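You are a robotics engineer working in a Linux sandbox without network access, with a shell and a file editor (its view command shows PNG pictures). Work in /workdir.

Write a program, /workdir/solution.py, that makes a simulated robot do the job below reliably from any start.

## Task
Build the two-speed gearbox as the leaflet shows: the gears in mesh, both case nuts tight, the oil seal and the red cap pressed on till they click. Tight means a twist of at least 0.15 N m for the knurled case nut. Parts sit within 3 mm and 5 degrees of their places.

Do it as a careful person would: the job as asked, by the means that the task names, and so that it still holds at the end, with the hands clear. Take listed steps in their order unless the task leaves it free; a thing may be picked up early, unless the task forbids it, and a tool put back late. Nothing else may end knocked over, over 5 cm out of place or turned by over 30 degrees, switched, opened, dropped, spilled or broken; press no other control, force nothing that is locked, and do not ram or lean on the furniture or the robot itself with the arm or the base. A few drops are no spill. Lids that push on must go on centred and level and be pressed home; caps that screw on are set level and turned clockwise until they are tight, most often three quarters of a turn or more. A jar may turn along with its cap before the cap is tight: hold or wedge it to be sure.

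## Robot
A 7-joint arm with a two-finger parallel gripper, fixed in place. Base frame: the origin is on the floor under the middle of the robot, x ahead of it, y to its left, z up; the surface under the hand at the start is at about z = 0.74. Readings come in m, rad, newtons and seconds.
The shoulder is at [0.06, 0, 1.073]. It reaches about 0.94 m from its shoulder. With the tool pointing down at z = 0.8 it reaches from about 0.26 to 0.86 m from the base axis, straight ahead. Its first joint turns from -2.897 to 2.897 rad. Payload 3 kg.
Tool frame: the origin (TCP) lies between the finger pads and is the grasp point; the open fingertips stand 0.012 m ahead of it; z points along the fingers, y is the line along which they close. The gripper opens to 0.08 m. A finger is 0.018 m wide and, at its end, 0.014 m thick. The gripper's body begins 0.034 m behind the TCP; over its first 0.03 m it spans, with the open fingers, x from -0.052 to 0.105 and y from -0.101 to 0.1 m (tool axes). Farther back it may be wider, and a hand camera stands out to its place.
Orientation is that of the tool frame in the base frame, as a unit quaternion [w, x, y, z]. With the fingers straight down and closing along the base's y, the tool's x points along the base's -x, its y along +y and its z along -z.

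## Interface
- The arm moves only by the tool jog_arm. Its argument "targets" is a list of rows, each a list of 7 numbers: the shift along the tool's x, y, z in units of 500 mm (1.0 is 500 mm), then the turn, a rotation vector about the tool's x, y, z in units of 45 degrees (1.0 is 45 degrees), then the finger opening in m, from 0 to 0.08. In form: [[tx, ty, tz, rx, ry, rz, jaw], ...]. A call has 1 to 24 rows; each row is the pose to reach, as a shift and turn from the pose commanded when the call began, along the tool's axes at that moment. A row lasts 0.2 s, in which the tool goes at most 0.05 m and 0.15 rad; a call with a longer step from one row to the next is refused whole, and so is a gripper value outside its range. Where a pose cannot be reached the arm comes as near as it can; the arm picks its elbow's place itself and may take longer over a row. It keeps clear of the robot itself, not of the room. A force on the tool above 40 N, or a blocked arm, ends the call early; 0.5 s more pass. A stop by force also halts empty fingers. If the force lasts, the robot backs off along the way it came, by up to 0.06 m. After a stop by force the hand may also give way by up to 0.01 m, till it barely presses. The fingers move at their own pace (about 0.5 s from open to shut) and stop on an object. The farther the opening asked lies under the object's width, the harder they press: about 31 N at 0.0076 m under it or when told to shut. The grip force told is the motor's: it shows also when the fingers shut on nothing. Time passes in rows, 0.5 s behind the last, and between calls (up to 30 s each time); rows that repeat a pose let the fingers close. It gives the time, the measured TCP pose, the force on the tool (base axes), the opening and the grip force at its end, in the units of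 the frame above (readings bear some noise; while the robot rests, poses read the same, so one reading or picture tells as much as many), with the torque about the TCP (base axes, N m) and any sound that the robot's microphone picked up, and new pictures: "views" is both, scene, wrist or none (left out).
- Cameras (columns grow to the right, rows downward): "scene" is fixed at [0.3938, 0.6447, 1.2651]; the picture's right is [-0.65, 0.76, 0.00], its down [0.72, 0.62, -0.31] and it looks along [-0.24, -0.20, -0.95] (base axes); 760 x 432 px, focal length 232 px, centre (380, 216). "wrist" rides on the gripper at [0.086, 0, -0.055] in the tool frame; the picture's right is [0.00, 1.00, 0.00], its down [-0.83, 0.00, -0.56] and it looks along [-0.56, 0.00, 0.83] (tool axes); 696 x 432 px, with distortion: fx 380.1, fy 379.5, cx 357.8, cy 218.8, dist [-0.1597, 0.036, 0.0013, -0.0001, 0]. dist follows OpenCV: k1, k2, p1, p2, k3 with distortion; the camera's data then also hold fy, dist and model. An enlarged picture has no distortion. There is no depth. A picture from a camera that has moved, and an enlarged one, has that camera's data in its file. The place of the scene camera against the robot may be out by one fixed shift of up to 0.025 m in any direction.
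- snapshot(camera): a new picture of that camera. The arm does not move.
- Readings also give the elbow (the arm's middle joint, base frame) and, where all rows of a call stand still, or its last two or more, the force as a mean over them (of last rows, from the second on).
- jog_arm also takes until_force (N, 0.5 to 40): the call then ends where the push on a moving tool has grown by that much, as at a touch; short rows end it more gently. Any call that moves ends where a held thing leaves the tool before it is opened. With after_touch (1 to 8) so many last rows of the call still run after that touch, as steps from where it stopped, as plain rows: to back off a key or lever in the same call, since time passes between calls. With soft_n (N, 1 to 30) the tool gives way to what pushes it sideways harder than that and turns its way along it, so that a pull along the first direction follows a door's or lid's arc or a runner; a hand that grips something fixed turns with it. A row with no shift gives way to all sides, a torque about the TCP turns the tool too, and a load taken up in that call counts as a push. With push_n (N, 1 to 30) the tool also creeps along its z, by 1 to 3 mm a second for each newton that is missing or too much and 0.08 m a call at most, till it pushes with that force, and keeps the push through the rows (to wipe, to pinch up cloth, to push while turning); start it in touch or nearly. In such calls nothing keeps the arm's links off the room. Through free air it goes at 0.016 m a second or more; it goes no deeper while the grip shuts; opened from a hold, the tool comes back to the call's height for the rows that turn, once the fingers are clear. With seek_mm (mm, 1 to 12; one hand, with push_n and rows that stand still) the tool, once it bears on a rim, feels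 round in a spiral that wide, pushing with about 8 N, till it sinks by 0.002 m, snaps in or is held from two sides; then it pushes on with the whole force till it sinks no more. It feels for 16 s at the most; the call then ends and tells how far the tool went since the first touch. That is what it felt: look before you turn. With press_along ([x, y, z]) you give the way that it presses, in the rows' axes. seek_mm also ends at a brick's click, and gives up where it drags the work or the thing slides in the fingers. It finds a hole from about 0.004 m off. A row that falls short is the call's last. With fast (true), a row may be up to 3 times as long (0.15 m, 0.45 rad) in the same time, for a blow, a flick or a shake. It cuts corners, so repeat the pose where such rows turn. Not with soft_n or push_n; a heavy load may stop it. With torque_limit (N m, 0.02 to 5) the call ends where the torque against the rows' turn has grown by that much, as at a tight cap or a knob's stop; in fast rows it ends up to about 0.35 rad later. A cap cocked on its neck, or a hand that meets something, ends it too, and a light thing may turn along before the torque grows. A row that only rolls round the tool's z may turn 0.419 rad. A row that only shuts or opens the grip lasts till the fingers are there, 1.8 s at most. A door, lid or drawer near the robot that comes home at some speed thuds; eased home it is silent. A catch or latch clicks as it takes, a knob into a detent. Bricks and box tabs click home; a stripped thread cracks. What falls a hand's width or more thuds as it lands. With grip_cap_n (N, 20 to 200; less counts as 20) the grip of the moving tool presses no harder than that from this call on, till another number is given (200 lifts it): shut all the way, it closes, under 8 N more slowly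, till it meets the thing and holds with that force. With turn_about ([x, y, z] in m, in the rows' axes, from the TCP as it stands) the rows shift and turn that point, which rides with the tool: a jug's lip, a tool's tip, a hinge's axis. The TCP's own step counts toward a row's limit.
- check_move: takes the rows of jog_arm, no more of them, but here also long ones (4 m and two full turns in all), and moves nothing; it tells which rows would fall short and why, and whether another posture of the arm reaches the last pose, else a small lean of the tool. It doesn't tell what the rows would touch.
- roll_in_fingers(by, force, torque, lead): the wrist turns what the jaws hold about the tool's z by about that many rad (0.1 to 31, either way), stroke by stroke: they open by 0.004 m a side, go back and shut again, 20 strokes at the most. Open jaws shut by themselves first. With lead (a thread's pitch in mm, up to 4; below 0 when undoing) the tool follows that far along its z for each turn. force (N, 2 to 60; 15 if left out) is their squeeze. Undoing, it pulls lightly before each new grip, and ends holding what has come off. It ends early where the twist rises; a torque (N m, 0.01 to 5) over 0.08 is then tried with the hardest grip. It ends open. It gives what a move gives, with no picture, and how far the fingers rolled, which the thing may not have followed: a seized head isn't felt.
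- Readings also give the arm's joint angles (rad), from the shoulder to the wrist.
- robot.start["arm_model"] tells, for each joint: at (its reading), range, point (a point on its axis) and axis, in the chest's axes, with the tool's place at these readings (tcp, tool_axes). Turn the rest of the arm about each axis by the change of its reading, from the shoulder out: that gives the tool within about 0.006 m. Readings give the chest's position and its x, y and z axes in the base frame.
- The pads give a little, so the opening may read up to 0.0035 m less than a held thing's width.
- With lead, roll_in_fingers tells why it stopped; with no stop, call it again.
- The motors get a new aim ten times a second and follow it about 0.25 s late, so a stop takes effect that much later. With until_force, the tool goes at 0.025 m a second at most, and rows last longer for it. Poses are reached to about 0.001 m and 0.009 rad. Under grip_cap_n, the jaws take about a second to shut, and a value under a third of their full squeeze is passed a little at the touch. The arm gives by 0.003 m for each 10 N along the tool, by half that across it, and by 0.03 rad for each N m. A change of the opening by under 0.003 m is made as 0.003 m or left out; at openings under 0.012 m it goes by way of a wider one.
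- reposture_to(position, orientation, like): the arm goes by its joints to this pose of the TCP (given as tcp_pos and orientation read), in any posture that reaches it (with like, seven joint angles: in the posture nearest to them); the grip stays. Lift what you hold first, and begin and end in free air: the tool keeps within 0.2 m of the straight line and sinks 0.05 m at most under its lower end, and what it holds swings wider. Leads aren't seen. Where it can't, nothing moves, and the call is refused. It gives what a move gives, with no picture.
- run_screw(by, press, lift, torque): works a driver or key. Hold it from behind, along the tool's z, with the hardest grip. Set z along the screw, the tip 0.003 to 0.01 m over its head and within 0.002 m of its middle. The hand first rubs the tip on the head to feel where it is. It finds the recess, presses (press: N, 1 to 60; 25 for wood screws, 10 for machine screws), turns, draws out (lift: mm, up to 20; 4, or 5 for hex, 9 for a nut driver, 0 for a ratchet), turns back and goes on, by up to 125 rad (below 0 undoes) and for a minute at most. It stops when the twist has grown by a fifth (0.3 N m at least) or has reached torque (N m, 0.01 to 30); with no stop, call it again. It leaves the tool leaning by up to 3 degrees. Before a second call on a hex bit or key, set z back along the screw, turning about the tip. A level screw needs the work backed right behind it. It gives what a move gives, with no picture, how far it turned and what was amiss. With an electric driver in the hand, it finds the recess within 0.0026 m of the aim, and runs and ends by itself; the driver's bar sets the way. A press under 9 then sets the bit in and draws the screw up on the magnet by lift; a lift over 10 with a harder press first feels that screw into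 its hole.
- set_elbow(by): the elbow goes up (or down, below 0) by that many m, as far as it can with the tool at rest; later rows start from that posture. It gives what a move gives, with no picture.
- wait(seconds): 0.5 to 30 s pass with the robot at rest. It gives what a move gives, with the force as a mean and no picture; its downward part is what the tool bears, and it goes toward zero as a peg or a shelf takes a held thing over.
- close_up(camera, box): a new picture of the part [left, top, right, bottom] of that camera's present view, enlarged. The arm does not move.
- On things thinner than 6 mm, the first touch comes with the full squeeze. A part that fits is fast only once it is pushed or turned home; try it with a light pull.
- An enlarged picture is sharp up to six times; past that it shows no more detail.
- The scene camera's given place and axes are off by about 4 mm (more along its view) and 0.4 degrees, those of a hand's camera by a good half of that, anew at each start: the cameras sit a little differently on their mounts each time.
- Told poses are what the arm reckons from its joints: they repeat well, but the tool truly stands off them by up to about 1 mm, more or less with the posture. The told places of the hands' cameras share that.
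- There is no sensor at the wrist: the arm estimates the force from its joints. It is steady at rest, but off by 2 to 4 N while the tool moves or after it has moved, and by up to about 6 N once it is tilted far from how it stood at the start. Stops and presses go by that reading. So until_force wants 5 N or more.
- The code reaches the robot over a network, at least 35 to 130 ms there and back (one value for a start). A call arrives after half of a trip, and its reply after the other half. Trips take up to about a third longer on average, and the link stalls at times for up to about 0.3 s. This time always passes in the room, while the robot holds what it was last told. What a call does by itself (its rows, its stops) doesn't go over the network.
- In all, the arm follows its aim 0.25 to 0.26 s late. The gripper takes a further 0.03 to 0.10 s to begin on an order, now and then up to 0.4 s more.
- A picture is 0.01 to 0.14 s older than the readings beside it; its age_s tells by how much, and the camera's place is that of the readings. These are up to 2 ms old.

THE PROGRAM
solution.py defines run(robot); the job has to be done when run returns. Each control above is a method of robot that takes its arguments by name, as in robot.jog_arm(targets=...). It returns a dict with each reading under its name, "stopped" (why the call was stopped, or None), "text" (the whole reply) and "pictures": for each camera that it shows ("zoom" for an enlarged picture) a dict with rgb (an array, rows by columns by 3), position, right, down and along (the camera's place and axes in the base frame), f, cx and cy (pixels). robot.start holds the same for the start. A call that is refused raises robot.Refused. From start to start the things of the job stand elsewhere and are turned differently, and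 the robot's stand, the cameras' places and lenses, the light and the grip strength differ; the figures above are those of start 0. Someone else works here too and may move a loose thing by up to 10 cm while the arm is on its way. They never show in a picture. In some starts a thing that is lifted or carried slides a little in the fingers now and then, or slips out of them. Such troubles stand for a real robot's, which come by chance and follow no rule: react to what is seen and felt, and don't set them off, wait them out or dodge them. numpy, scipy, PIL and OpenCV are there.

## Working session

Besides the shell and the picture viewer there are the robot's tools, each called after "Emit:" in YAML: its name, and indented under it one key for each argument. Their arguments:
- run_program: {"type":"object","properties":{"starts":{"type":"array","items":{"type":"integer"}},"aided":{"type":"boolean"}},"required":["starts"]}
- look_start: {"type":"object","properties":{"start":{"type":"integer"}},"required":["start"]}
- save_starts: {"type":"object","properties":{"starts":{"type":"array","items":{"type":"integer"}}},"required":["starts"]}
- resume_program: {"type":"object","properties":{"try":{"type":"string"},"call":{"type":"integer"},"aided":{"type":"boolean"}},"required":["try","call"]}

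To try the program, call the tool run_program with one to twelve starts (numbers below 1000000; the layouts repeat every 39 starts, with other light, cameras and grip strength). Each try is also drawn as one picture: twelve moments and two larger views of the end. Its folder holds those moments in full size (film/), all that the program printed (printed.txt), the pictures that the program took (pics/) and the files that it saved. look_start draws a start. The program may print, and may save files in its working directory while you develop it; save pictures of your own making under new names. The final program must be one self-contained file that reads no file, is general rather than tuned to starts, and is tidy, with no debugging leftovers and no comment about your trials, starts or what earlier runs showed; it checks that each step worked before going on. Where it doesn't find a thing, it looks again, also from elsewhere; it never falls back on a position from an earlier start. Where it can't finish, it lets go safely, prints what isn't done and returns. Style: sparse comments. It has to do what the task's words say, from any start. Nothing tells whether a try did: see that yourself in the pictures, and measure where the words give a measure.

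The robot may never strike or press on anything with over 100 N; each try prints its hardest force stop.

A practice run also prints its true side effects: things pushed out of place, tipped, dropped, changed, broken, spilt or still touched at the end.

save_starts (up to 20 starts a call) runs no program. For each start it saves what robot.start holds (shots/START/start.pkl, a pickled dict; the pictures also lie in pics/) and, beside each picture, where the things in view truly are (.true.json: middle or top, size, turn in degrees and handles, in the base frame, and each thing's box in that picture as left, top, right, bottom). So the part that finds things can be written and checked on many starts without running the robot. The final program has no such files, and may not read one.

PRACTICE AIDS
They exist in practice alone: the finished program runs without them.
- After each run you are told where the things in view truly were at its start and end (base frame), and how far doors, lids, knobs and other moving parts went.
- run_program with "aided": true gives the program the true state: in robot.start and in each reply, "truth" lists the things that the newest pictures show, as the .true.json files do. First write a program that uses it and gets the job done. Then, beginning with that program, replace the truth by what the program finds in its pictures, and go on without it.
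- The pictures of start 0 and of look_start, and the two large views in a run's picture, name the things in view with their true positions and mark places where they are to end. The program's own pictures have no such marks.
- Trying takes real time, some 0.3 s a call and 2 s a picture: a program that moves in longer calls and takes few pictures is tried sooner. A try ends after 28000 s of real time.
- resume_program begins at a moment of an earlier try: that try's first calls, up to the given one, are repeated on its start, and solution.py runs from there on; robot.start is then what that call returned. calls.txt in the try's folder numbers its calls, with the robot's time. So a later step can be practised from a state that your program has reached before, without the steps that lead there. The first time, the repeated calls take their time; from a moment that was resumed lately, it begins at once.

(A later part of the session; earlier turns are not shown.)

```bash
cd /workdir && cat src/f_bench.py src/g_plan.py
```

```text
# ---------------------------------------------------------------- the bench

GRID = 2.5
STANDING = (40, 40, 0.3, 0.002, 0.002, 0.3)


def plan_view(views, image_of, height):
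    """The pictures' mean, seen from straight above, over the robot's surroundings; also each cell's place."""
    steps = np.arange(-1150, 1150, GRID)
    places = np.dstack([*np.meshgrid(steps, steps), np.full((len(steps),) * 2, height)])
    shown = [view.shows(places) for view in views]
    images = [view.sample(image_of(view), view.project(places)) for view in views]
    return sum(image * seen for image, seen in zip(images, shown)) / np.maximum(sum(shown), 1), places


def patches(mask, closing):
    """The filled outlines of a mask's patches, largest first."""
    mask = cv2.morphologyEx(np.uint8(mask), cv2.MORPH_OPEN, np.ones((3, 3)))
    mask = cv2.morphologyEx(mask, cv2.MORPH_CLOSE, np.ones((closing, closing)))
    outlines = sorted(cv2.findContours(mask, cv2.RETR_EXTERNAL, cv2.CHAIN_APPROX_NONE)[0], key=cv2.contourArea, reverse=True)
    return [cv2.fillConvexPoly(np.zeros_like(mask), cv2.convexHull(outline), 1) > 0 for outline in outlines[:4]]


def read_bench(views):
    """From overview pictures: the bench's frame, its boards, the leaflet and the case's place; None if they don't show."""
    for _ in range(2):
        wood = np.vstack([view.chroma()[view.tint("wood") > 0.9] for view in views])
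        green = np.vstack([view.chroma()[view.tint("table") > 0.9] for view in views])
        if min(len(wood), len(green)) < 2000:
            return None
        View.cast = View.cast + (np.median(wood, 0) - TINTS["wood"] + np.median(green, 0) - TINTS["table"]) / 2
        for view in views:
            view.forget()
    green, places = plan_view(views, lambda view: view.tint("table"), TABLE)
    table = patches(green > 0.5, 9)[0]
    boards = []
    for patch in patches((plan_view(views, lambda view: view.tint("wood"), BOARD)[0] > 0.45) & table, 5):
        centre, sides, angle = cv2.minAreaRect(np.float32(places[patch][:, :2]))
        if 255 < min(sides) and max(sides) < 345:
            T = pose((*centre, TABLE), spin(np.radians(angle)))
            boards.append(fit(SHAPES["board"], T, views, (25, 15, 8, 5), STANDING))
    if len(boards) != 2:
        return None
    boards.sort(key=lambda T: -azimuth(T[:3, 3]))
    along = heading(boards[1][:3, 3] - boards[0][:3, 3])
    boards = [T @ spin(PI / 2 * round((along - heading(T[:3, 0])) / (PI / 2))) for T in boards]
    frame = pose((boards[0][:3, 3] + boards[1][:3, 3]) / 2, spin(along + np.mean([wrap(heading(T[:3, 0]) - along) for T in boards])))
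    blue = plan_view(views, lambda view: view.tint("blue"), TABLE + 12)[0] * table
    blue[apply(inv(frame), places)[..., 1] > 230] = 0
    case = places.reshape(-1, 3)[cv2.blur(blue, (64, 64)).argmax()]
    paper = plan_view(views, lambda view: view.tint("grey") * (view.log[..., 1] > np.median(view.log[..., 1])), BOARD)[0]
    sheets = patches((paper > 0.7) & table & (apply(inv(frame), places)[..., 1] > 130), 11)
    if not sheets:
        return None
    sheet = apply(inv(frame), places[sheets[0]])
    foot = sheet[sheet[:, 1] < sheet[:, 1].min() + 60]
    T = frame @ pose(((foot[:, 0].min() + foot[:, 0].max()) / 2, foot[:, 1].min() + 8, 10), rot([LEAFLET_SLOPE, 0, 0]))
    leaflet = fit(SHAPES["leaflet"], T, views, (25, 15, 8, 5), (30, 30, 2, 0.02, 0.002, 0.2), frame)
    return frame, [Thing("holder board", boards[0]), Thing("gear board", boards[1])], Thing("leaflet", leaflet), case


def find_case(view, near):
    shape, label = SHAPES["case"], [[x, -66, 12] for x in np.linspace(-38, 38, 20)]
    turns = [pose((*near[:2], TABLE), spin(k * PI / 36)) for k in range(72)]
    found = [fit(shape, T, [view], (5, 3, 2), STANDING) for T in search(view, shape, ("grey", "blue"), turns, 50)[:6]]
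    return max(found, key=lambda T: support(shape, T, [view]) + 0.3 * view.sample(view.tint("brass"), view.project(apply(T, label))).mean())


def ground(boards, points, margin=0.0):
    """The height of the table or board under each point."""
    on_board = [np.abs(apply(inv(board.pose), points)[..., :2]).max(-1) < 150 + margin for board in boards]
    return np.where(np.any(on_board, 0), BOARD, TABLE)


# ---------------------------------------------------------------- finding parts

SURE, LIKELY = 0.55, 0.3


def attitudes(kind, leaning):
    """The rotations to try for a part: standing, or leaning and lying."""
    leans = kind.leans if leaning else ((0, 1), (180, 1))[:1 + (kind.leans is TUMBLING)]
    phases = min(kind.phases, 3) if leaning else kind.phases
    return [rot(direction(2 * PI * k / count) * np.radians(angle)) @ rot([0, 0, kind.period * n / phases])
            for angle, count in leans for k in range(count) for n in range(phases)]


def likeness(thing, views, blockers=()):
    """How well the pictures bear a part out, by its edges and its colour."""
    inside, outside = [], []
    for view in views:
        tint, filling = view.tint(*KINDS[thing.name].colours), apply(thing.pose, thing.shape.filling)
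        glare = np.float32(0.7) * (view.rgb.max(-1) > 247)
        inside += list(view.sample(np.maximum(tint, glare), view.project(filling))[view.shows(filling)])
        outside += list(view.sample(tint, surround(view, thing.shape, thing.pose)))
    mirroring = 2.5 if "shaft" in thing.name else 1.25
    colour = np.clip(mirroring * np.sum(inside) / (len(inside) + 2), 0, 1) * (1 - 0.7 * np.mean(outside))
    return support(thing.shape, thing.pose, views, blockers) * (0.2 + 0.8 * colour)


def locate(name, view, near, radius, boards, leaning):
    """The best pose of a standing or a leaning part within radius of a place, after its likeness."""
    kind, shape, poses, found = KINDS[name], SHAPES[name], [], []
    for R in attitudes(kind, leaning):
        T = pose((0, 0, 0), R) @ pose(-shape.middle)
        rise = np.ptp(apply(T, shape.points)[:, 2]) / 2
        height = TABLE + rise + 4 * (abs(R[2, 2]) < 0.1) if leaning else ground(boards, near) + kind.raised + rise
        poses.append(shifted(T, view.onto(view.project(near), height)))
    for T in search(view, shape, kind.colours, poses, radius)[:5 if leaning else 3] if poses else []:
        thing = refined(Thing(name, T), view, boards, 0.15 if leaning or shape.radius > 50 else 0.03)
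        found.append((likeness(thing, [view], boards) - 0.03 * leaning, thing))
    return max(found, key=lambda pair: pair[0], default=(0.0, None))


def refined(thing, view, boards, lean):
    """The part fitted to a picture, and set down on the surface that it seems to rest on."""
    shape, kind = thing.shape, KINDS[thing.name]
    T = fit(shape, thing.pose, [view], (3.5, 2.5, 1.5, 1, 0.7)[int(shape.radius < 50):], (9, 9, 3, lean, lean, 0.2), blockers=boards)
    if T[2, 2] < 0 and not kind.sided:
        T = T @ pose(2 * shape.middle, FLIP)
    axis, middle = T[:3, 2] * np.sign(T[2, 2]), apply(T, shape.middle)
    level = angle_between(axis, UP) < (0.035 if shape.radius > 50 else 0.07)
    rested = pose(middle, between(axis, UP)) @ shifted(T, -middle) if level else T
    points = apply(rested, shape.points)
    lowest = points[points[:, 2].argmin()]
    floor = ground(boards, middle) if level else ground(boards, lowest, -2)
    gap = min(floor - lowest[2], BOARD + kind.raised - lowest[2], key=abs) if kind.raised else floor - lowest[2]
    if abs(gap) < 1 + 0.018 * norm(view.eye - middle):
        rested = shifted(rested, view.onto(view.project(middle), middle[2] + gap) - middle)
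        lean = 0.002 if level else 0.02
        T = fit(shape, rested, [view], (1, 0.7), (3, 3, 0.1, lean, lean, 0.1), blockers=boards)
    return Thing(thing.name, T)


def with_bore(thing, view, blockers=()):
    """A gear turned by whole teeth till its six-sided bore agrees with the picture too."""
    if thing.name not in ("pinion", "small brass gear", "sprocket"):
        return thing
    period = KINDS[thing.name].period
    turns = [thing.pose @ spin(k * period) for k in range(2 if thing.name == "sprocket" else round(2 * PI / period))]
    hub = hub_of(thing.name)
    return Thing(thing.name, max(turns, key=lambda T: support(hub, T, [view], blockers)))


@functools.cache
def hub_of(name):
    outer, *_, hole = SHAPES[name].pieces
    return Shape([Piece(CIRCLE, turned(0, hole.z[-1], 11), drawn=[]), hole], 0.4)


def blots(view, name):
    """Places in a picture where a blot of a part's colour and size lies, each after its strength."""
    kind, shape = KINDS[name], SHAPES[name]
    scale = view.scale(view.onto(view.centre, BOARD))
    size = min(shape.radius, 45) * scale
    tint = view.tint(*kind.colours[:1]) if name == "bearing" else view.tint(*kind.colours)
    if kind.colours[0] in ("grey", "brass"):
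        tint = np.maximum(tint, np.float32(0.6) * (view.rgb.max(-1) > 247))
    shrink = max(1, int(size / 6))
    tint, size = cv2.blur(tint, (shrink, shrink))[::shrink, ::shrink], size / shrink
    strength = cv2.GaussianBlur(tint, (0, 0), 0.8 * size) - cv2.GaussianBlur(tint, (0, 0), 1.9 * size)
    y, x = np.nonzero((strength > 0.03) & (strength == cv2.dilate(strength, np.ones((int(1.5 * size) | 1,) * 2))))
    pixels = np.c_[x, y] * shrink
    room = np.minimum(pixels, view.size - pixels).min(1) / scale
    places = view.onto(pixels, BOARD + min(shape.height / 2, 25))
    return [(s * min(1, r / (shape.extent + 8)), p) for s, r, p in zip(strength[y, x], room, places) if r > 0.6 * shape.radius + 3]


def covers(thing, place, margin):
    """Whether a place lies within a thing's outline as seen from above."""
    hull = cv2.convexHull(np.float32(apply(thing.pose, thing.shape.skin)[:, :2]))
    if thing.name == "gasket" and OUTLINE.size_at(apply(inv(thing.pose), place)[:2]) < 19 - margin:
        return False
    return cv2.pointPolygonTest(hull, tuple(map(float, place[:2])), True) > -margin


def take_stock(views, wanted, boards, taken):
    """The wanted parts (names, with repeats) that the pictures show clear of the things taken."""
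    found, guesses = [], []
    for leaning in (False, True):
        for name in sorted(set(wanted), key=lambda name: (-SHAPES[name].radius, name)):
            seeds, tried = [(*blot, view) for view in views for blot in blots(view, name)], []
            for _, place, view in sorted(seeds, key=lambda seed: -seed[0]):
                if sum(thing.name == name for thing in found) >= wanted.count(name) or len(tried) >= 24:
                    break
                if any(covers(thing, place, 2) for thing in taken + found) or sum(norm(place - p) < 20 for p in tried) >= 2:
                    continue
                tried.append(place)
                score, thing = locate(name, view, place, 8 + 0.35 * SHAPES[name].extent, boards, leaning)
                if score > SURE:
                    found.append(thing)
                elif score > 0.2:
                    guesses.append((score, thing))
    for _, guess in sorted(guesses, key=lambda pair: -pair[0]):
        if (sum(thing.name == guess.name for thing in found) < wanted.count(guess.name)
                and not any(covers(thing, guess.middle, 2) for thing in taken + found)):
            found.append(guess)
    return found


# ---------------------------------------------------------------- room for the hand

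@functools.cache
def hand_boxes(opening):
    """The hand as boxes in the tool frame: their low and high corners, and points all over them."""
    half = opening / 2
    finger = [((-9, half, -2), (9, half + 14.5, TIP)), ((-10, half + 1, -14), (10, half + 20, -2)), ((-10.5, half + 2, -34), (10.5, half + 27, -14))]
    boxes = finger + [((a[0], -b[1], a[2]), (b[0], -a[1], b[2])) for a, b in finger] + [
        ((-19, -101, -100), (19, 101, -34)), ((-52, -22, -100), (-19, 22, -45.5)), ((19, -17, -100), (70, 17, -68)),
        ((70, -17, -100), (102.7, 17, -57)), ((84, -17, -57), (95, 17, -50)), ((-55, -55, -260), (55, 55, -100))]
    low, high = np.array(boxes, float).transpose(1, 0, 2)
    shares = np.array(list(itertools.product((0, 0.5, 1), (0, 0.5, 1), (0, 1))))
    return low, high, (low[:, None] + shares * (high - low)[:, None]).reshape(-1, 3)


def clearance(tool, opening, things, most=6.0):
    """The least gap between the hand and the things, up to most."""
    low, high, corners = hand_boxes(round(opening))
    for thing in things:
        relative = inv(tool) @ thing.pose
        middle = apply(relative, thing.shape.middle)
        if thing.name != "leaflet" and np.maximum(low - middle, middle - high).max(1).min() > thing.shape.extent + most:
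            continue
        if thing.shape.solid(apply(inv(relative), corners), -12.0 if thing.name == "leaflet" else 0.0).any():
            return -1.0
        points = apply(relative, thing.shape.skin)
        points = points[(points[:, 2] < TIP + most) & (np.abs(points[:, :2]).max(1) < 110), None]
        most = np.maximum(low - points, points - high).max(-1).min(initial=most)
    return most


def headroom(tool, opening, boards):
    """The height of the hand's lowest point over the table or a board."""
    corners = apply(tool, hand_boxes(round(opening))[2])
    return float((corners[:, 2] - ground(boards, corners, 1.5)).min())


@dataclass
class Grip:
    """A tool pose in a part's frame, with the width held and the opening on the way there."""
    local: np.ndarray
    width: float
    opening: float
    cost: float


def bearing_length(local, kind, at):
    """How much of the part's side lies on the finger pads."""
    heights = np.linspace(*kind.span, 41)
    line = apply(inv(local), np.c_[np.tile(at, (41, 1)), heights])
    return np.ptp(heights) * np.mean((np.abs(line[:, 0]) < 8.8) & (line[:, 2] < TIP - 0.3) & (line[:, 2] > -7))


def grips_on(part, boards, pitches, heights):
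    """Grips that the arm reaches and that clear the ground; pitches are against the part's axis."""
    kind = KINDS[part.name]
    for (at, yaw, width), pitch, height in itertools.product(kind.grips, pitches, heights):
        local = hand((*at, height), yaw, pitch)
        tool = part.pose @ local
        if tool[2, 2] > -0.55 or abs(tool[2, 1]) > 0.45 or not reachable(tool):
            continue
        lift = max(0.0, 1.1 - headroom(tool, width + 8, boards))
        local = inv(part.pose) @ shifted(tool, lift * UP)
        length = bearing_length(local, kind, at)
        if length >= min(3.2, 0.9 * np.ptp(kind.span)) and abs(apply(inv(local), (*at, height))[1]) < 1.2:
            yield Grip(local, width, width, 0.15 * lift + 3 * abs(tool[2, 1]) + 4 / min(length, 8))


def with_opening(grip, part, things, boards):
    """The grip with the widest opening that is clear on the way down, or None."""
    tool = part.pose @ grip.local
    for spare in (12, 8, 5):
        opening = min(80.0, grip.width + spare)
        gap = min(clearance(tool @ pose((0, 0, -back)), opening, things) for back in (0, 25))
        if gap > 1.0 and headroom(tool, opening, boards) > 0.6 and clearance(tool, opening, [part]) > 0.3:
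            return Grip(grip.local, grip.width, opening, grip.cost + 0.25 * (6 - gap) + 0.06 * (12 - spare))
    return None
```

```bash
cd /workdir && cat src/h_job.py
```

```text
# ---------------------------------------------------------------- handling things

HOVER = 72.0
OVER_ALL = TABLE + 135


class Trouble(Exception):
    """A step did not go as planned."""


class Bench:
    """What the robot knows of the bench, and how it looks at, fetches and puts down the parts there."""

    def __init__(self, robot):
        self.robot, self.arm = robot, Arm(robot)
        self.frame = self.leaflet = self.case = self.held = self.grip = None
        self.boards, self.loose, self.fitted, self.last_seen = [], [], [], {}
        self.wanted = [name for name, kind in KINDS.items() for _ in range(kind.count)]
        self.chance, self.daring = np.random.default_rng(0), 0.0

    def gearbox(self):
        return [self.case] + [Thing(part.name, self.case.pose @ part.pose) for part in self.fitted]

    def things(self, but=None):
        return [thing for thing in self.boards + [self.leaflet] + self.gearbox() + self.loose if thing is not but]

    def carried(self, view=None):
        return Thing(self.held.name, (view.tool if view else self.arm.tool) @ self.held.pose)

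    # ---- moving

    def move(self, *stations, **options):
        if not self.arm.move(*stations, **options):
            raise Trouble("the arm stopped short")

    def travel(self, goal):
        """To a pose in free air, over everything on the bench."""
        start = self.arm.aim
        if norm(goal[:2, 3] - start[:2, 3]) < 25 and norm(rotvec(inv(start) @ goal)) < 0.3:
            return self.move(goal, step=30)
        hanging = 22 + max(TIP, self.held.shape.extent + norm(self.held.middle) if self.held and self.held.shape.radius < 50 else 50)
        height = max(start[2, 3], goal[2, 3], OVER_ALL + hanging)
        stations = [shifted(T, (height - T[2, 3]) * UP) for T in (start, goal)]
        middle = (stations[0][:3, 3] + stations[1][:3, 3]) / 2
        short = 390 - norm((middle - SHOULDER)[:2])
        if short > 0 and norm(goal[:2, 3] - start[:2, 3]) > 250:
            way = self.arm.path(*stations, 48.0)
            stations.insert(1, pose(middle + short * direction(azimuth(middle)), way[len(way) // 2]))
        self.move(*stations, goal)

    def viewpoint(self, point, distance, slant, yaw=None):
        """A reachable, clear pose that looks at a point, about as asked."""
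        options = []
        for turn, lean in itertools.product(np.arange(24) * PI / 12, np.arange(0, 1.2, 0.1)):
            T = aimed_at(point, distance, turn, lean)
            effort = 0.2 * abs(wrist_roll(T) - wrist_roll(self.arm.aim)) if yaw is None else abs(wrap(turn - yaw))
            options += [(3 * abs(lean - slant) + effort, T)] * int(reachable(T, 695))
        for _, T in sorted(options, key=lambda option: option[0]):
            if self.leaflet is None or clearance(T, 80, self.things() if self.case else [self.leaflet], 15) >= 15:
                return T
        raise Trouble("there is no place to look from")

    # ---- looking

    def picture(self, point=None, half=0.0):
        """An enlarged wrist picture that shows half millimetres to each side of a point; the whole view without one."""
        box = [0, 0, 696, 432]
        if point is not None:
            x, y, z = apply(inv(self.arm.tool @ CAMERA @ View.mount), point)
            centre = np.array([x, y]) / z
            centre = (358, 219) + 380 * centre * (1 - 0.16 * min(centre @ centre, 1) + 0.036 * min(centre @ centre, 1) ** 2)
            size = np.array([696, 432]) * np.clip(2 * 380 * half / z / 432, 1 / 6, 1)
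            corner = np.clip(centre - size / 2, 0, (696, 432) - size)
            box = [int(v) for v in np.r_[corner, corner + size]]
        return View(self.robot.close_up(camera="wrist", box=box)["pictures"]["zoom"], self.arm.tool, self.arm.width)

    def look_round(self):
        """Finds the boards, the leaflet and the case, and learns where the camera sits on the hand."""
        green, places = plan_view([View(self.robot.start["pictures"]["scene"])], lambda view: view.tint("table"), TABLE)
        toward = azimuth(np.median(places[green > 0.6], 0) if (green > 0.6).any() else self.arm.tool[:3, 3])
        views, bench = [], None
        for turns in ((0.35, -0.35), (0.0,), (-0.8, 0.8)):
            for turn in turns:
                self.travel(hand(SHOULDER + 450 * direction(toward + turn) + 127 * UP, toward + turn + PI, 0.22))
                views.append(self.picture())
            if bench := read_bench(views):
                break
        else:
            raise Trouble("the bench is not to be seen")
        self.frame, self.boards, self.leaflet, near = bench
        self.travel(self.viewpoint(near + 30 * UP, 330, 0.1, azimuth(near) + PI))
        self.case = Thing("case", find_case(self.picture(near + 30 * UP, 125), near))
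        views, middle = [], self.case.middle
        for turn, slant, distance in ((-1.3, 0.7, 220), (0, 0.2, 250), (1.4, 0.75, 290), (3, 0.5, 230)):
            self.travel(self.viewpoint(middle, distance, slant, azimuth(middle) + PI + turn))
            views.append(self.picture(middle, 80))
        self.case.pose = calibrate(self.case.shape, self.case.pose, views)
        if support(self.case.shape, self.case.pose, views) < 0.35:
            raise Trouble("the case is not to be seen")

    def survey(self, places, slant=0.0):
        """Looks down on the places for the wanted parts whose whereabouts are unknown."""
        views = []
        for place in places:
            self.travel(self.viewpoint(place, 390, slant))
            views.append(self.picture(place, 122))
        for board in self.boards:
            board.pose = fit(SHAPES["board"], board.pose, views, (5, 3, 1.5), (3, 3, 0.3, 0.002, 0.002, 0.01))
        missing = list(self.wanted)
        for part in self.loose:
            missing.remove(part.name)
        self.loose += take_stock(views, missing, self.boards, [self.leaflet, self.case] + self.loose)

    def tiles(self, margin):
        corners = np.vstack([apply(inv(self.frame) @ board.pose, board.shape.points) for board in self.boards])
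        low, high = corners.min(0)[:2] - margin, corners.max(0)[:2] + margin
        columns, rows = (np.linspace(a, b, 2 + int((b - a) / 225)) for a, b in zip(low, high))
        return [apply(self.frame, (x, y, 5)) for k, x in enumerate(columns) for y in rows[::1 - 2 * (k % 2)]]

    def find(self, name, near=None):
        """A loose part of that name; looks for it, ever more widely, if none is known."""
        searches = [([near], 0.0), ([near + 110 * direction(k * PI / 2) for k in range(4)], 0.0)] if near is not None else []
        for places, slant in searches + [(self.tiles(-60), 0.0), (self.tiles(40), 0.35), (self.tiles(130), 0.1), (None, None)]:
            if known := [part for part in self.loose if part.name == name]:
                return min(known, key=lambda part: tilt(part.pose) + 0.1 * self.chance.random())
            if places:
                self.survey(places, slant)
        raise Trouble(f"the {name} is not to be found")

    def inspect(self, part):
        """Measures a loose part from close by; a part that isn't there is forgotten."""
        view = self.picture(part.middle, part.shape.extent + 16)
        again = refined(part, view, self.boards, 0.15 if tilt(part.pose) > 0.03 else 0.03)
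        found = [(likeness(again, [view], self.boards), again), locate(part.name, view, part.middle, 12, self.boards, False)]
        if max(score for score, _ in found) < SURE + 0.05 or tilt(part.pose) > 0.1:
            found.append(locate(part.name, view, part.middle, 12, self.boards, True))
        score, best = max(found, key=lambda pair: pair[0])
        note("inspect", part.name, score, view, best)
        if score < LIKELY:
            self.loose.remove(part)
            return False
        part.pose = with_bore(best, view).pose
        return True

    def inspect_held(self):
        """Measures how the part sits in the fingers."""
        name, shape, kind = self.held.name, self.held.shape, KINDS[self.held.name]
        if abs(self.arm.width - self.grip.width + 1) > 4.5:
            raise Trouble(f"the {name} is not in the fingers")
        part = self.carried()
        view = self.picture(part.middle if shape.radius < 50 else None, shape.extent + 6)
        best = (0.0, part)
        for pitches, radius in (((0,), 3), ((0, -0.15, 0.15, -0.3, 0.3, -0.5, 0.5), 10)):
            turns = (0, -0.25, 0.25, 0.5) if 0 < kind.period < 2 else (0,)
            poses = [view.tool @ pose(rotation=rot([0, pitch, 0])) @ self.held.pose @ spin(turn * kind.period) for pitch in pitches for turn in turns]
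            slack = (0.5, 0.35, 0.5, 0.01, 0.02, 0.08) if len(pitches) == 1 else (4, 0.5, 4, 0.03, 0.15, 0.1)
            for T in poses[:1] + (search(view, shape, kind.colours, poses, radius)[:3] if shape.radius < 50 else []):
                thing = Thing(name, fit(shape, T, [view], (2, 1.2, 0.8, 0.5, 0.5), slack, view.tool))
                best = max(best, (support(shape, thing.pose, [view]) - 0.02 * (len(pitches) > 1), thing), key=lambda pair: pair[0])
            if best[0] > SURE:
                break
        note("held", name, best[0], view, best[1], inv(self.held.pose) @ inv(view.tool) @ best[1].pose)
        if best[0] < LIKELY:
            raise Trouble(f"the {name} sits badly in the fingers")
        self.held.pose = inv(view.tool) @ with_bore(best[1], view).pose

    # ---- taking and leaving

    def best_grip(self, part, grips, worth):
        """The best of the grips that is clear and of use; worth gives a grip's further cost and purpose, or None."""
        things, options = self.things(but=part), []
        roll = wrist_roll(self.arm.aim)
        for grip in grips:
            grip.cost += 0.12 * abs(wrist_roll(part.pose @ grip.local) - roll) + self.daring * self.chance.random()
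        for grip in sorted(grips, key=lambda grip: grip.cost):
            if options and grip.cost > min(option[0] for option in options):
                break
            if (grip := with_opening(grip, part, things, self.boards)) and (use := worth(grip)):
                options.append((grip.cost + use[0], grip, use[1]))
        return min(options, key=lambda option: option[0])[1:] if options else None

    def hover(self, part, grip):
        tool = part.pose @ grip.local
        back = HOVER - max(0.0, apply(inv(tool), part.middle)[2]) + (25 if part.shape.radius > 50 else 0)
        for T in (tool @ pose((0, 0, -back)), shifted(tool, back * UP)):
            if reachable(T, 712) and clearance(T, grip.opening, self.things()) > 4:
                return T
        return shifted(tool, 45 * UP)

    def pick(self, part, grip):
        tool, self.arm.jaw = part.pose @ grip.local, grip.opening
        self.move(tool @ pose((0, 0, -min(40.0, 14 + part.shape.height))), step=20)
        self.approach(tool, 10)
        if self.arm.reply["stopped"]:
            self.move(shifted(self.arm.aim, 50 * UP), step=15)
            self.loose.remove(part)
            raise Trouble(f"the fingers met something over the {part.name}")
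        self.arm.grip(0)
        self.loose.remove(part)
        self.held, self.grip = Thing(part.name, inv(self.arm.tool) @ part.pose), grip
        note("gripped", part.name, self.arm.width, grip.width, self.arm.reply["gripper_force"])
        if abs(self.arm.width - grip.width + 1) > 4.5:
            self.let_go(grip.opening)
            raise Trouble(f"the fingers missed the {part.name}")
        self.move(shifted(self.arm.aim, 16 * UP), step=5, rest=0)

    def approach(self, goal, force, step=4.0):
        """The last stretch to a pose, with the arm's slack taken out; it ends early at a touch."""
        way = unit(goal[:3, 3] - self.arm.aim[:3, 3])
        slack = self.arm.aim[:3, 3] - self.arm.tool[:3, 3]
        return self.arm.move(shifted(goal, slack - way * (slack @ way)), step=step, until_force=force, pressing=True)

    def let_go(self, opening):
        self.arm.grip(opening)
        self.held = None
        self.move(shifted(self.arm.aim, 14 * UP), step=5, rest=0)
        self.move(shifted(self.arm.aim, 35 * UP), step=20, rest=0)

    def clear_spots(self, part):
        """Level places with room for a part and the fingers, best first."""
        cells = apply(self.frame, [(x, y, 0) for x in range(-420, 421, 20) for y in range(-260, 141, 20)])
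        reach = np.linalg.norm((cells - SHOULDER)[:, :2], axis=1)
        others = [apply(thing.pose, thing.shape.skin[::3]) for thing in self.things(but=part) if thing.name != "leaflet"]
        others = np.vstack([points[points[:, 2] > BOARD + 1] for points in others])
        room = np.min([np.linalg.norm(cells[:, None, :2] - some[:, :2], axis=2).min(1) for some in np.array_split(others, 20)], 0)
        rim = np.max([150 - np.abs(apply(inv(board.pose), cells)[:, :2]).max(1) for board in self.boards], 0)
        size = part.shape.radius
        cost = (np.maximum(0, size + 55 - room) / 10 + np.abs(reach - 520) / 120 + np.maximum(0, size + 35 - rim) / 15
                + np.linalg.norm(cells - part.middle, axis=1) / 400 + self.daring * self.chance.random(len(cells)))
        good = np.flatnonzero((rim > 0.6 * size + 10) & (room > size + 8) & (reach > 370))
        return [np.r_[cells[k, :2], BOARD] for k in good[np.argsort(cost[good])][:60:6]]

    def way_down(self, part, local, opening, spots, lean):
        """Where the tool sets a held part down with its axis leaning so far, after the cost; None if nowhere."""
        things = self.things(but=part)
        for number, spot in enumerate(spots):
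            options = []
            for side, yaw in itertools.product((1, -1)[:1 + (lean > 0)], np.arange(16) * PI / 8):
                tool = hand(spot, yaw)
                held = tool @ inv(local)
                turn = rot(side * lean * tool[:3, 1]) @ between(held[:3, 2], UP)
                tool = pose(spot, turn @ tool[:3, :3])
                points = apply(tool @ inv(local), part.shape.points)
                tool = shifted(tool, spot - np.r_[points[:, :2].mean(0), points[:, 2].min()])
                if tool[2, 2] < -0.55 and reachable(tool, 690):
                    slant = rotvec(between(-UP, tool[:3, 2]))
                    inward = np.cross(UP, slant) @ direction(azimuth(spot))
                    options.append((norm(slant) - 0.5 * inward + 0.1 * abs(wrist_roll(tool) - np.mean(ROLL_RANGE)), tool))
            for cost, tool in sorted(options, key=lambda option: option[0]):
                low = headroom(tool, opening, self.boards)
                if low > -1.5 and clearance(shifted(tool, max(0, 1 - low) * UP), opening, things) > 3:
                    return cost + 0.1 * number + 0.5 * max(0, 1 - low), shifted(tool, max(0, 1 - low) * UP)
            if not options:
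                break
        return None

    def restage(self, part):
        """A grip that lets a part be set down in the open and more upright, with the leans to try for that."""
        kind, spots = KINDS[part.name], self.clear_spots(part)
        low, high = kind.span
        heights = np.linspace(low + 1, high - 1, 5) if tilt(part.pose) > 0.8 else (kind.tip + TIP, low + 3 + TIP)
        grips = list(grips_on(part, self.boards, np.radians(np.arange(-180, 180, 7.5)), heights))
        topples = np.arctan2(2 * SHAPES[part.name].pieces[0].size.max() - 2, part.shape.height)
        leans = [lean for lean in (0.0, 0.2, 0.4) if lean < max(0.01, topples - 0.45) and (lean == 0 or part.shape.radius < 50)]
        leans = [PI / 2] if tilt(part.pose) > 2.1 else leans
        known = {}

        def worth(grip):
            key = tuple(np.round(np.r_[inv(grip.local)[::2, 2] * 30, inv(grip.local)[::2, 3]]))
            if key not in known:
                ways = ((lean, self.way_down(part, grip.local, grip.opening, spots[:4], lean)) for lean in leans)
                known[key] = next(((way[0] + 3 * (lean % (PI / 2)), (spots, lean)) for lean, way in ways if way), None)
            return known[key]

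        for grip in grips:
            grip.cost += 1.5 * angle_between((part.pose @ grip.local)[:3, 2], -UP)
        return self.best_grip(part, grips, worth)

    def set_down(self, spots, lean):
        """Puts the held part on a clear spot."""
        part, opening = self.carried(), min(80.0, self.grip.width + 9)
        for looked in (False, True):
            way = self.way_down(part, inv(self.held.pose), opening, spots, lean)
            if way is None:
                raise Trouble(f"there is no way to set the {part.name} down")
            self.travel(shifted(way[1], 40 * UP))
            if not looked:
                spots = sorted(spots, key=lambda spot: norm(spot - self.carried().middle))
                self.inspect_held()
        self.move(shifted(way[1], 7 * UP), step=15)
        self.approach(shifted(way[1], -0.3 * UP), 6, 1.5)
        part = self.carried()
        self.let_go(opening)
        self.loose.append(part)

    def fetch(self, name, worth):
        """Takes a part along its axis with a grip that worth accepts, after setting it upright or in the open if need be."""
        kind, near, part, seen = KINDS[name], self.last_seen.get(name), None, False
        for _ in range(14):
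            if part not in self.loose:
                part, seen = self.find(name, near), False
            near = part.middle
            plan = tilt(part.pose) < 0.8 and self.best_grip(part, list(grips_on(part, self.boards, (0,), (kind.tip + TIP,))), worth)
            grip, staging = (plan[0], None) if plan else self.restage(part) or (None, None)
            if grip is None and seen:
                raise Trouble(f"there is no grip on the {name}")
            hover = self.hover(part, grip) if grip else self.viewpoint(near, 190, 0.4)
            if not seen or norm(hover[:3, 3] - self.arm.aim[:3, 3]) > 8 or norm(rotvec(inv(hover) @ self.arm.aim)) > 0.3:
                self.arm.jaw = 80.0
                self.travel(hover)
                seen = self.inspect(part)
                continue
            self.pick(part, grip)
            if plan:
                return
            self.set_down(*staging)
            part, seen = self.loose[-1], False
        raise Trouble(f"the {name} could not be taken")
```

```bash
cd /workdir && cat src/i_build.py; cat dev/hook.py dev/main1.py mk.py dev/l.sh
```

```text
# ---------------------------------------------------------------- building

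@dataclass
class Seat:
    """A part's place in the case frame."""
    name: str
    at: tuple
    z: float                # its foot when home
    entry: float            # its foot where it first comes to something
    drop: float = 0.0       # how far over home it may be let go
    keyed: str = ""         # the shaft whose flats it must match
    mate: str = ""          # the gear that it must mesh with
    sway: float = 0.0       # how far it is turned to and fro on its way in
    tight: bool = False
    press: float = None     # the opening at which the fingertips press it on


STROKE = 1.5
SEATS = [
    *[Seat("bearing", at, 30, 35, 1, sway=0.25, tight=True) for at in (MAIN, LAY)],
    Seat("lay shaft", LAY, 31, 40, sway=0.12, tight=True), Seat("main shaft", MAIN, 31, 40, sway=0.12, tight=True),
    Seat("large gear", MAIN, 42, 113, 27, sway=0.04), Seat("pinion", LAY, 42, 88, 7, "lay shaft", "large gear", 0.02),
    Seat("spacer", LAY, 51, 88, 17, sway=0.06), Seat("selector ring", MAIN, 51, 113, 18, "main shaft", sway=0.02),
    Seat("small brass gear", LAY, 63, 88, 5, "lay shaft", sway=0.02),
    Seat("large brass gear", MAIN, 63, 113, 5, mate="small brass gear", sway=0.02),
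    Seat("washer", MAIN, 72, 113, 6),
    *[Seat("dowel", at, 34, 44, 3, sway=0.2, tight=True) for at in DOWEL_HOLES],
    Seat("gasket", (0, 0), 44, 113, 18), Seat("cover", (0, 0), 45.5, 113),
    *[Seat("nut", at, 81.5, 95, 13) for at in STUDS],
    Seat("seal", MAIN, 87.5, 113, 6, sway=0.06, press=14.5), Seat("sprocket", MAIN, 97.9, 113, 2, "main shaft", sway=0.02),
    Seat("cap", MAIN, 105.5, 113, 8, sway=0.06, press=0),
]


class Builder(Bench):
    def placed(self, name):
        return next(part for part in self.fitted if part.name == name)

    def turns(self, seat, local):
        """The turns about its axis, in the case frame, at which a part may enter its seat and go home."""
        if seat.name in ("gasket", "cover"):
            return [(0.0, 0.0)]
        period = KINDS[seat.name].period
        if seat.name == "nut":
            return [(turn + STROKE / 2, turn - STROKE / 2) for turn in np.array([0, PI]) - heading(local[:3, 0])]
        if seat.mate:
            mate, side = self.placed(seat.mate), PI * (seat.at == LAY)
            meshing = side + period / 2 - wrap(heading(mate.pose[:3, 0]) - side - PI, KINDS[mate.name].period) * period / KINDS[mate.name].period
        if seat.keyed:
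            entries = heading(self.placed(seat.keyed).pose[:3, 0]) + np.arange(6) * PI / 3
            return [(turn, turn + wrap(meshing - turn, period) if seat.mate else turn) for turn in entries]
        return [(turn, turn) for turn in (meshing + np.arange(round(2 * PI / period)) * period if seat.mate else np.arange(24) * PI / 12)]

    def tool_at(self, seat, z, turn, local=None):
        part = self.case.pose @ pose((*seat.at, z), spin(turn))
        return part @ (inv(self.held.pose) if local is None else local)

    def way_in(self, seat, local, width, known=None):
        """The best way to bring a part held so into its seat: its cost, then its two turns and the height to let go at."""
        options, things, known = [], self.gearbox() + [self.leaflet] + self.loose, {} if known is None else known
        for first, last in self.turns(seat, local):
            tools = [self.tool_at(seat, seat.z, turn, local) for turn in (first, last, last - seat.sway, last + seat.sway)]
            if not all(reachable(shifted(T, up * UP)) for T in tools for up in (0, 80)) or np.ptp([wrist_roll(T) for T in tools]) > 2:
                continue
            key = tuple(np.round(np.r_[tools[1][:3, 3] * 0.5, tools[1][:3, 0] * 14]))
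            if key not in known:
                drops = np.linspace(0, seat.drop, 1 + int(np.ceil(seat.drop / 1.5)))
                swayed = tools[2:] if seat.sway > 0.1 else []
                gaps = ((drop, min([clearance(shifted(tools[1], drop * UP), width + 5, things, 3.0)]
                                   + [clearance(shifted(T, drop * UP), width, things, 3.0) for T in swayed])) for drop in drops)
                known[key] = next(((drop, gap) for drop, gap in gaps if gap > min(0.9, 0.2 + drop)), None)
            if known[key]:
                drop, gap = known[key]
                roll = wrist_roll(tools[1])
                cost = 0.2 * drop - 0.3 * gap + 4 * abs(last - first) + 2 * max(0, 0.3 - min(roll - ROLL_RANGE[0], ROLL_RANGE[1] - roll))
                options.append((1 + cost + 0.1 * abs(roll - wrist_roll(self.arm.aim)), (first, last, seat.z + drop)))
        return min(options, key=lambda option: option[0], default=None)

    def inspect_case(self):
        """Measures the case anew, from where the hand is."""
        view = self.picture(apply(self.case.pose, (0, 0, 40)), 75)
        blockers = self.gearbox()[1:] + ([self.carried(view)] if self.held else [])
        T = fit(self.case.shape, pose((*self.case.pose[:2, 3], TABLE), self.case.pose), [view], (3, 2, 1.2, 0.8, 0.6), (3, 3, 0.1, 0.001, 0.001, 0.03), blockers=blockers)
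        T = pose((*T[:2, 3], TABLE), spin(heading(T[:3, 0])))
        score = support(self.case.shape, T, [view], blockers)
        note("case", "", score, view, Thing("case", T), inv(self.case.pose) @ T)
        if score < LIKELY:
            raise Trouble("the case is not where it was")
        self.case.pose = T

    def inspect_fitted(self, part, rises=(0,)):
        """Measures a part on the gearbox; tells how well it shows."""
        kind, home = KINDS[part.name], self.case.pose @ part.pose
        view = self.picture(apply(home, part.shape.middle + np.mean(rises) * UP), part.shape.extent + 4 + max(rises) / 2)
        blockers = [thing for thing, own in zip(self.gearbox(), [None] + self.fitted) if own is not part]
        blockers += [self.carried(view)] if self.held else []
        turns = np.arange(kind.phases + 2) * kind.period / (kind.phases + 2) if 0 < kind.period < 2 else (0,)
        guesses = [home @ pose(rise * UP, spin(turn)) for rise in rises for turn in turns]
        guesses = sorted(guesses, key=lambda T: -support(part.shape, T, [view], blockers))[:4] + guesses[:1]
        lean = 0.02 if part.shape.radius < 50 else 0.01
        found = [fit(part.shape, T, [view], (1.5, 1, 0.7, 0.5), (0.4, 0.4, 0.7, lean, lean, 0.1), blockers=blockers) for T in guesses]
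        score, T = max(((support(part.shape, T, [view], blockers), T) for T in found), key=lambda pair: pair[0])
        note("fitted", part.name, score, view, Thing(part.name, T), inv(self.case.pose) @ T)
        return score, inv(self.case.pose) @ T

    def bring(self, seat):
        """Fetches the part, holds it over its seat and measures both; returns the way in."""
        known = {}
        self.fetch(seat.name, lambda grip: self.way_in(seat, grip.local, grip.width, known))
        over = max([seat.entry + 6] + [thing.pose[2, 3] + thing.shape.height - TABLE - 30 for thing in self.gearbox()])
        for looked in (False, True):
            way = self.way_in(seat, inv(self.held.pose), self.grip.width)
            if way is None:
                raise Trouble(f"the {seat.name} sits badly in the fingers")
            self.travel(self.tool_at(seat, over, way[1][0]))
            if not looked:
                self.inspect_held()
                self.inspect_case()
                for name in filter(None, (seat.keyed, seat.mate)):
                    part = self.placed(name)
                    score, T = self.inspect_fitted(part)
                    part.pose = pose(part.pose[:3, 3], spin(heading(T[:3, 0]))) if score > LIKELY else part.pose
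        return way[1]

    def foot(self):
        return apply(inv(self.case.pose), self.carried().pose[:3, 3])[2]

    def lower(self, seat, z, turn):
        """Lowers the held part till its foot is at z, turning it to and fro so that it finds its way."""
        slack = (self.arm.aim[:3, 3] - self.arm.tool[:3, 3]) * (1, 1, 0)
        offsets = [np.zeros(3)] * 2 + [r * direction(k * PI / 2 + r) for r in (0.8, 1.6) for k in range(4)]
        for number, offset in enumerate(offsets):
            sway = seat.sway if number == 0 else max(seat.sway, 0.1 * bool(seat.keyed or seat.mate))
            if offset.any():
                self.move(shifted(self.arm.tool, 2.5 * UP), shifted(self.tool_at(seat, self.foot() + 2.5, turn), offset + slack), step=3)
            pushed = z - (3.0 if seat.tight else 0.3)
            heights = np.r_[np.arange(self.foot() - 1.5, pushed, -1.5), np.full(14 if seat.tight or number else 1, pushed)]
            turns = turn + sway * np.sin(np.arange(len(heights))[::-1] * min(PI / 2, 0.13 / max(sway, 0.01)))
            poses = [shifted(self.tool_at(seat, *row), offset + slack) for row in zip(heights, turns)]
            self.arm.move(*poses, until_force=20 if seat.tight else 10, pressing=True)
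            note("lower", seat.name, z, self.foot(), number, self.arm.reply["ft_force"])
            if self.foot() < z + 1.2:
                return
        raise Trouble(f"the {seat.name} does not go in")

    def press(self, seat):
        """Presses a part home with the fingertips till it clicks."""
        self.arm.grip(seat.press)
        home = pose(apply(self.case.pose, (*seat.at, seat.z + SHAPES[seat.name].height + TIP)), self.arm.aim)
        self.move(shifted(home, 10 * UP), step=10, until_force=8)
        for depth in np.arange(-8, 20, 2.0):
            ok = self.arm.move(shifted(home, -depth * UP), step=2, pressing=True)
            note("press", seat.name, depth, self.arm.tool[2, 3] - home[2, 3], self.arm.reply["ft_force"])
            if not ok or self.arm.heard:
                break
        self.move(shifted(home, 15 * UP), step=8)

    def screw_down(self, seat, first):
        """Turns the nut on, stroke by stroke, till the fingers slip on it."""
        self.approach(self.tool_at(seat, 86, first), 6, 1.0)
        if self.foot() > 91:
            raise Trouble("the nut does not go on")
        start = pose(self.tool_at(seat, 87, first)[:3, 3], self.arm.aim)
        stroke, stops = [start @ spin(STROKE * k / 4) for k in range(5)], 0
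        self.arm.send([start], pressing=True)
        for count in range(45):
            free = self.arm.send(stroke[1:], pressing=True, torque_limit=0.2 if stops < 2 else 1.0)
            stops = stops + 1 if stops >= 2 or not free else 0
            note("stroke", count, free, self.arm.reply["wrist_torque"][2], self.arm.width)
            if stops == 4:
                return
            back = [self.arm.blend(self.arm.aim, start, k / 4) for k in (0, 1, 2, 3, 4, 4, 4)]
            self.arm.send(back, jaws=[27] * 6 + [0])
        raise Trouble("the nut does not get tight")

    def install(self, seat):
        first, last, low = self.bring(seat)
        self.move(self.tool_at(seat, seat.entry + 3, first), step=10)
        if seat.name == "nut":
            self.screw_down(seat, first)
        else:
            if last != first:
                self.lower(seat, 66, first)
                self.move(self.tool_at(seat, 66, last))
            self.lower(seat, low, last)
        self.let_go(self.grip.width + 5)
        part = Thing(seat.name, pose((*seat.at, seat.z), spin(last)))
        self.fitted.append(part)
        self.wanted.remove(seat.name)
        if seat.press is not None:
            self.arm.heard = ""
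            self.press(seat)
        self.arm.jaw = 80.0
        self.move(shifted(self.arm.aim, max(0.0, self.case.pose[2, 3] + max(140, seat.z + 65) - self.arm.aim[2, 3]) * UP), step=30)
        score, T = self.inspect_fitted(part, np.arange(0, low - seat.z + 6, 2.0))
        part.pose = pose(part.pose[:3, 3], spin(heading(T[:3, 0])))

    def recover(self):
        """Frees the hand after a trouble."""
        if self.held and abs(self.arm.width - self.grip.width + 1) > 4.5:
            self.last_seen[self.held.name] = np.r_[self.carried().middle[:2], BOARD]
            self.held = None
        self.arm.move(shifted(self.arm.tool, max(0.0, OVER_ALL + 40 - self.arm.tool[2, 3]) * UP), step=10)
        if self.held:
            self.set_down(self.clear_spots(self.carried()), 0.0)

    def fit_in(self, seat):
        for _ in range(4):
            try:
                return self.install(seat)
            except Trouble as trouble:
                note("TROUBLE", trouble)
                self.recover()
        raise Trouble(f"the {seat.name} is not fitted")


import pickle,time
LOG=[];CALLS=[0]
def note(what,*a):
    out=[]
    for x in a:
        if isinstance(x,(View,Thing)): continue
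        if isinstance(x,np.ndarray) and x.shape==(4,4): out.append('%s %s'%(" ".join("%.2f"%u for u in x[:3,3]),"| "+" ".join("%.1f"%u for u in np.degrees(rotvec(x)))))
        elif isinstance(x,(float,np.floating)): out.append('%.2f'%x)
        else: out.append(str(x))
    v=[x for x in a if isinstance(x,View)];t=[x for x in a if isinstance(x,Thing)]
    if v and t:
        if what=='inspect': out.append('%s tilt %.0f'%(np.round(t[0].middle,1),np.degrees(tilt(t[0].pose))))
        w=copy.copy(v[0]);w.log=None;w.tensors={};w.tints=None
        LOG.append(dict(what=what,view=w.__dict__,name=t[0].name,pose=t[0].pose.copy(),mount=View.mount.copy(),cast=View.cast.copy(),call=CALLS[0],text=' '.join(out)))
    LINES.append('%d %s%s %s'%(CALLS[0],what,'#%d'%(len(LOG)-1) if v else '',' '.join(out)))
LINES=[]
class Counted:
    def __init__(s,r): s.r=r;s.start=r.start;s.Refused=r.Refused
    def __getattr__(s,n):
        f=getattr(s.r,n)
        def g(**k):
            CALLS[0]+=1;r=f(**k)
            x=[l for l in r["text"].splitlines() if any(w in l.lower() for w in("sound","heard","click","thud","crack","reach","slid","left"))];st=str(r.get("stopped")).replace("the force on the tool changed by as much as was asked; the commanded pose now lies on the row's line, as far along as the tool got","touch")
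            if x or (r.get('stopped') and n!='check_move'): LINES.append('%d   [%s] %s'%(CALLS[0],n,' | '.join(x+[st])[:260]))
            return r
        return g
def save(job,k):
    P=lambda t:(t.name,t.pose)
    pickle.dump(dict(frame=job.frame,leaflet=P(job.leaflet),case=P(job.case),boards=[P(t) for t in job.boards],loose=[P(t) for t in job.loose],fitted=[P(t) for t in job.fitted],wanted=job.wanted,aim=job.arm.aim,jaw=job.arm.jaw,mount=View.mount,cast=View.cast,k=k,call=CALLS[0]),open('state%02d.pkl'%k,'wb'))
    LINES.append('%d ==== state %d %s t=%.0f cpu=%.0f'%(CALLS[0],k,SEATS[k].name if k<len(SEATS) else '',job.arm.reply['time_s'],time.process_time()))
def load(job,d):
    job.frame=d['frame'];job.leaflet=Thing(*d['leaflet']);job.case=Thing(*d['case']);job.wanted=d['wanted']
    job.boards,job.loose,job.fitted=([Thing(*t) for t in d[k]] for k in('boards','loose','fitted'))
    job.arm.aim,job.arm.jaw,View.mount,View.cast=d['aim'],d['jaw'],d['mount'],d['cast'];CALLS[0]=d['call']
def finish():
    pickle.dump(LOG,open('log.pkl','wb'));open('lines.txt','w').write('\n'.join(LINES)+'\n')
def run(robot):
    import traceback
    job=Builder(Counted(robot));k0=0
    try:
        if STATE: d=pickle.loads(STATE);load(job,d);k0=d['k']
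        else:
            job.look_round();job.survey(job.tiles(-60))
            note('stock',len(job.loose),[(t.name,int(np.degrees(tilt(t.pose)))) for t in job.loose if tilt(t.pose)>.05])
        for k in range(k0,LAST):
            save(job,k);job.fit_in(SEATS[k])
        save(job,LAST)
    except Exception: LINES.append(traceback.format_exc()[-900:])
    finish();print(LINES[-1][-200:])
import sys,glob,pickle
main,last=sys.argv[1],int(sys.argv[2]);state=open(sys.argv[3],'rb').read() if len(sys.argv)>3 else None
if state: print('resume at call',pickle.loads(state)['call'])
open('solution.py','w').write(''.join(open(f).read() for f in sorted(glob.glob('src/*.py')))+open('dev/hook.py').read()+f'STATE={state!r}\nLAST={last}\n'+open(f'dev/{main}.py').read())
#!/bin/bash
# l.sh RUN [from-line-pattern]
cut -c1-${W:-120} /workdir/runs/$1*/lines.txt | grep -v '\[jog_arm\] stopped in row [0-9]*: touch$'
```

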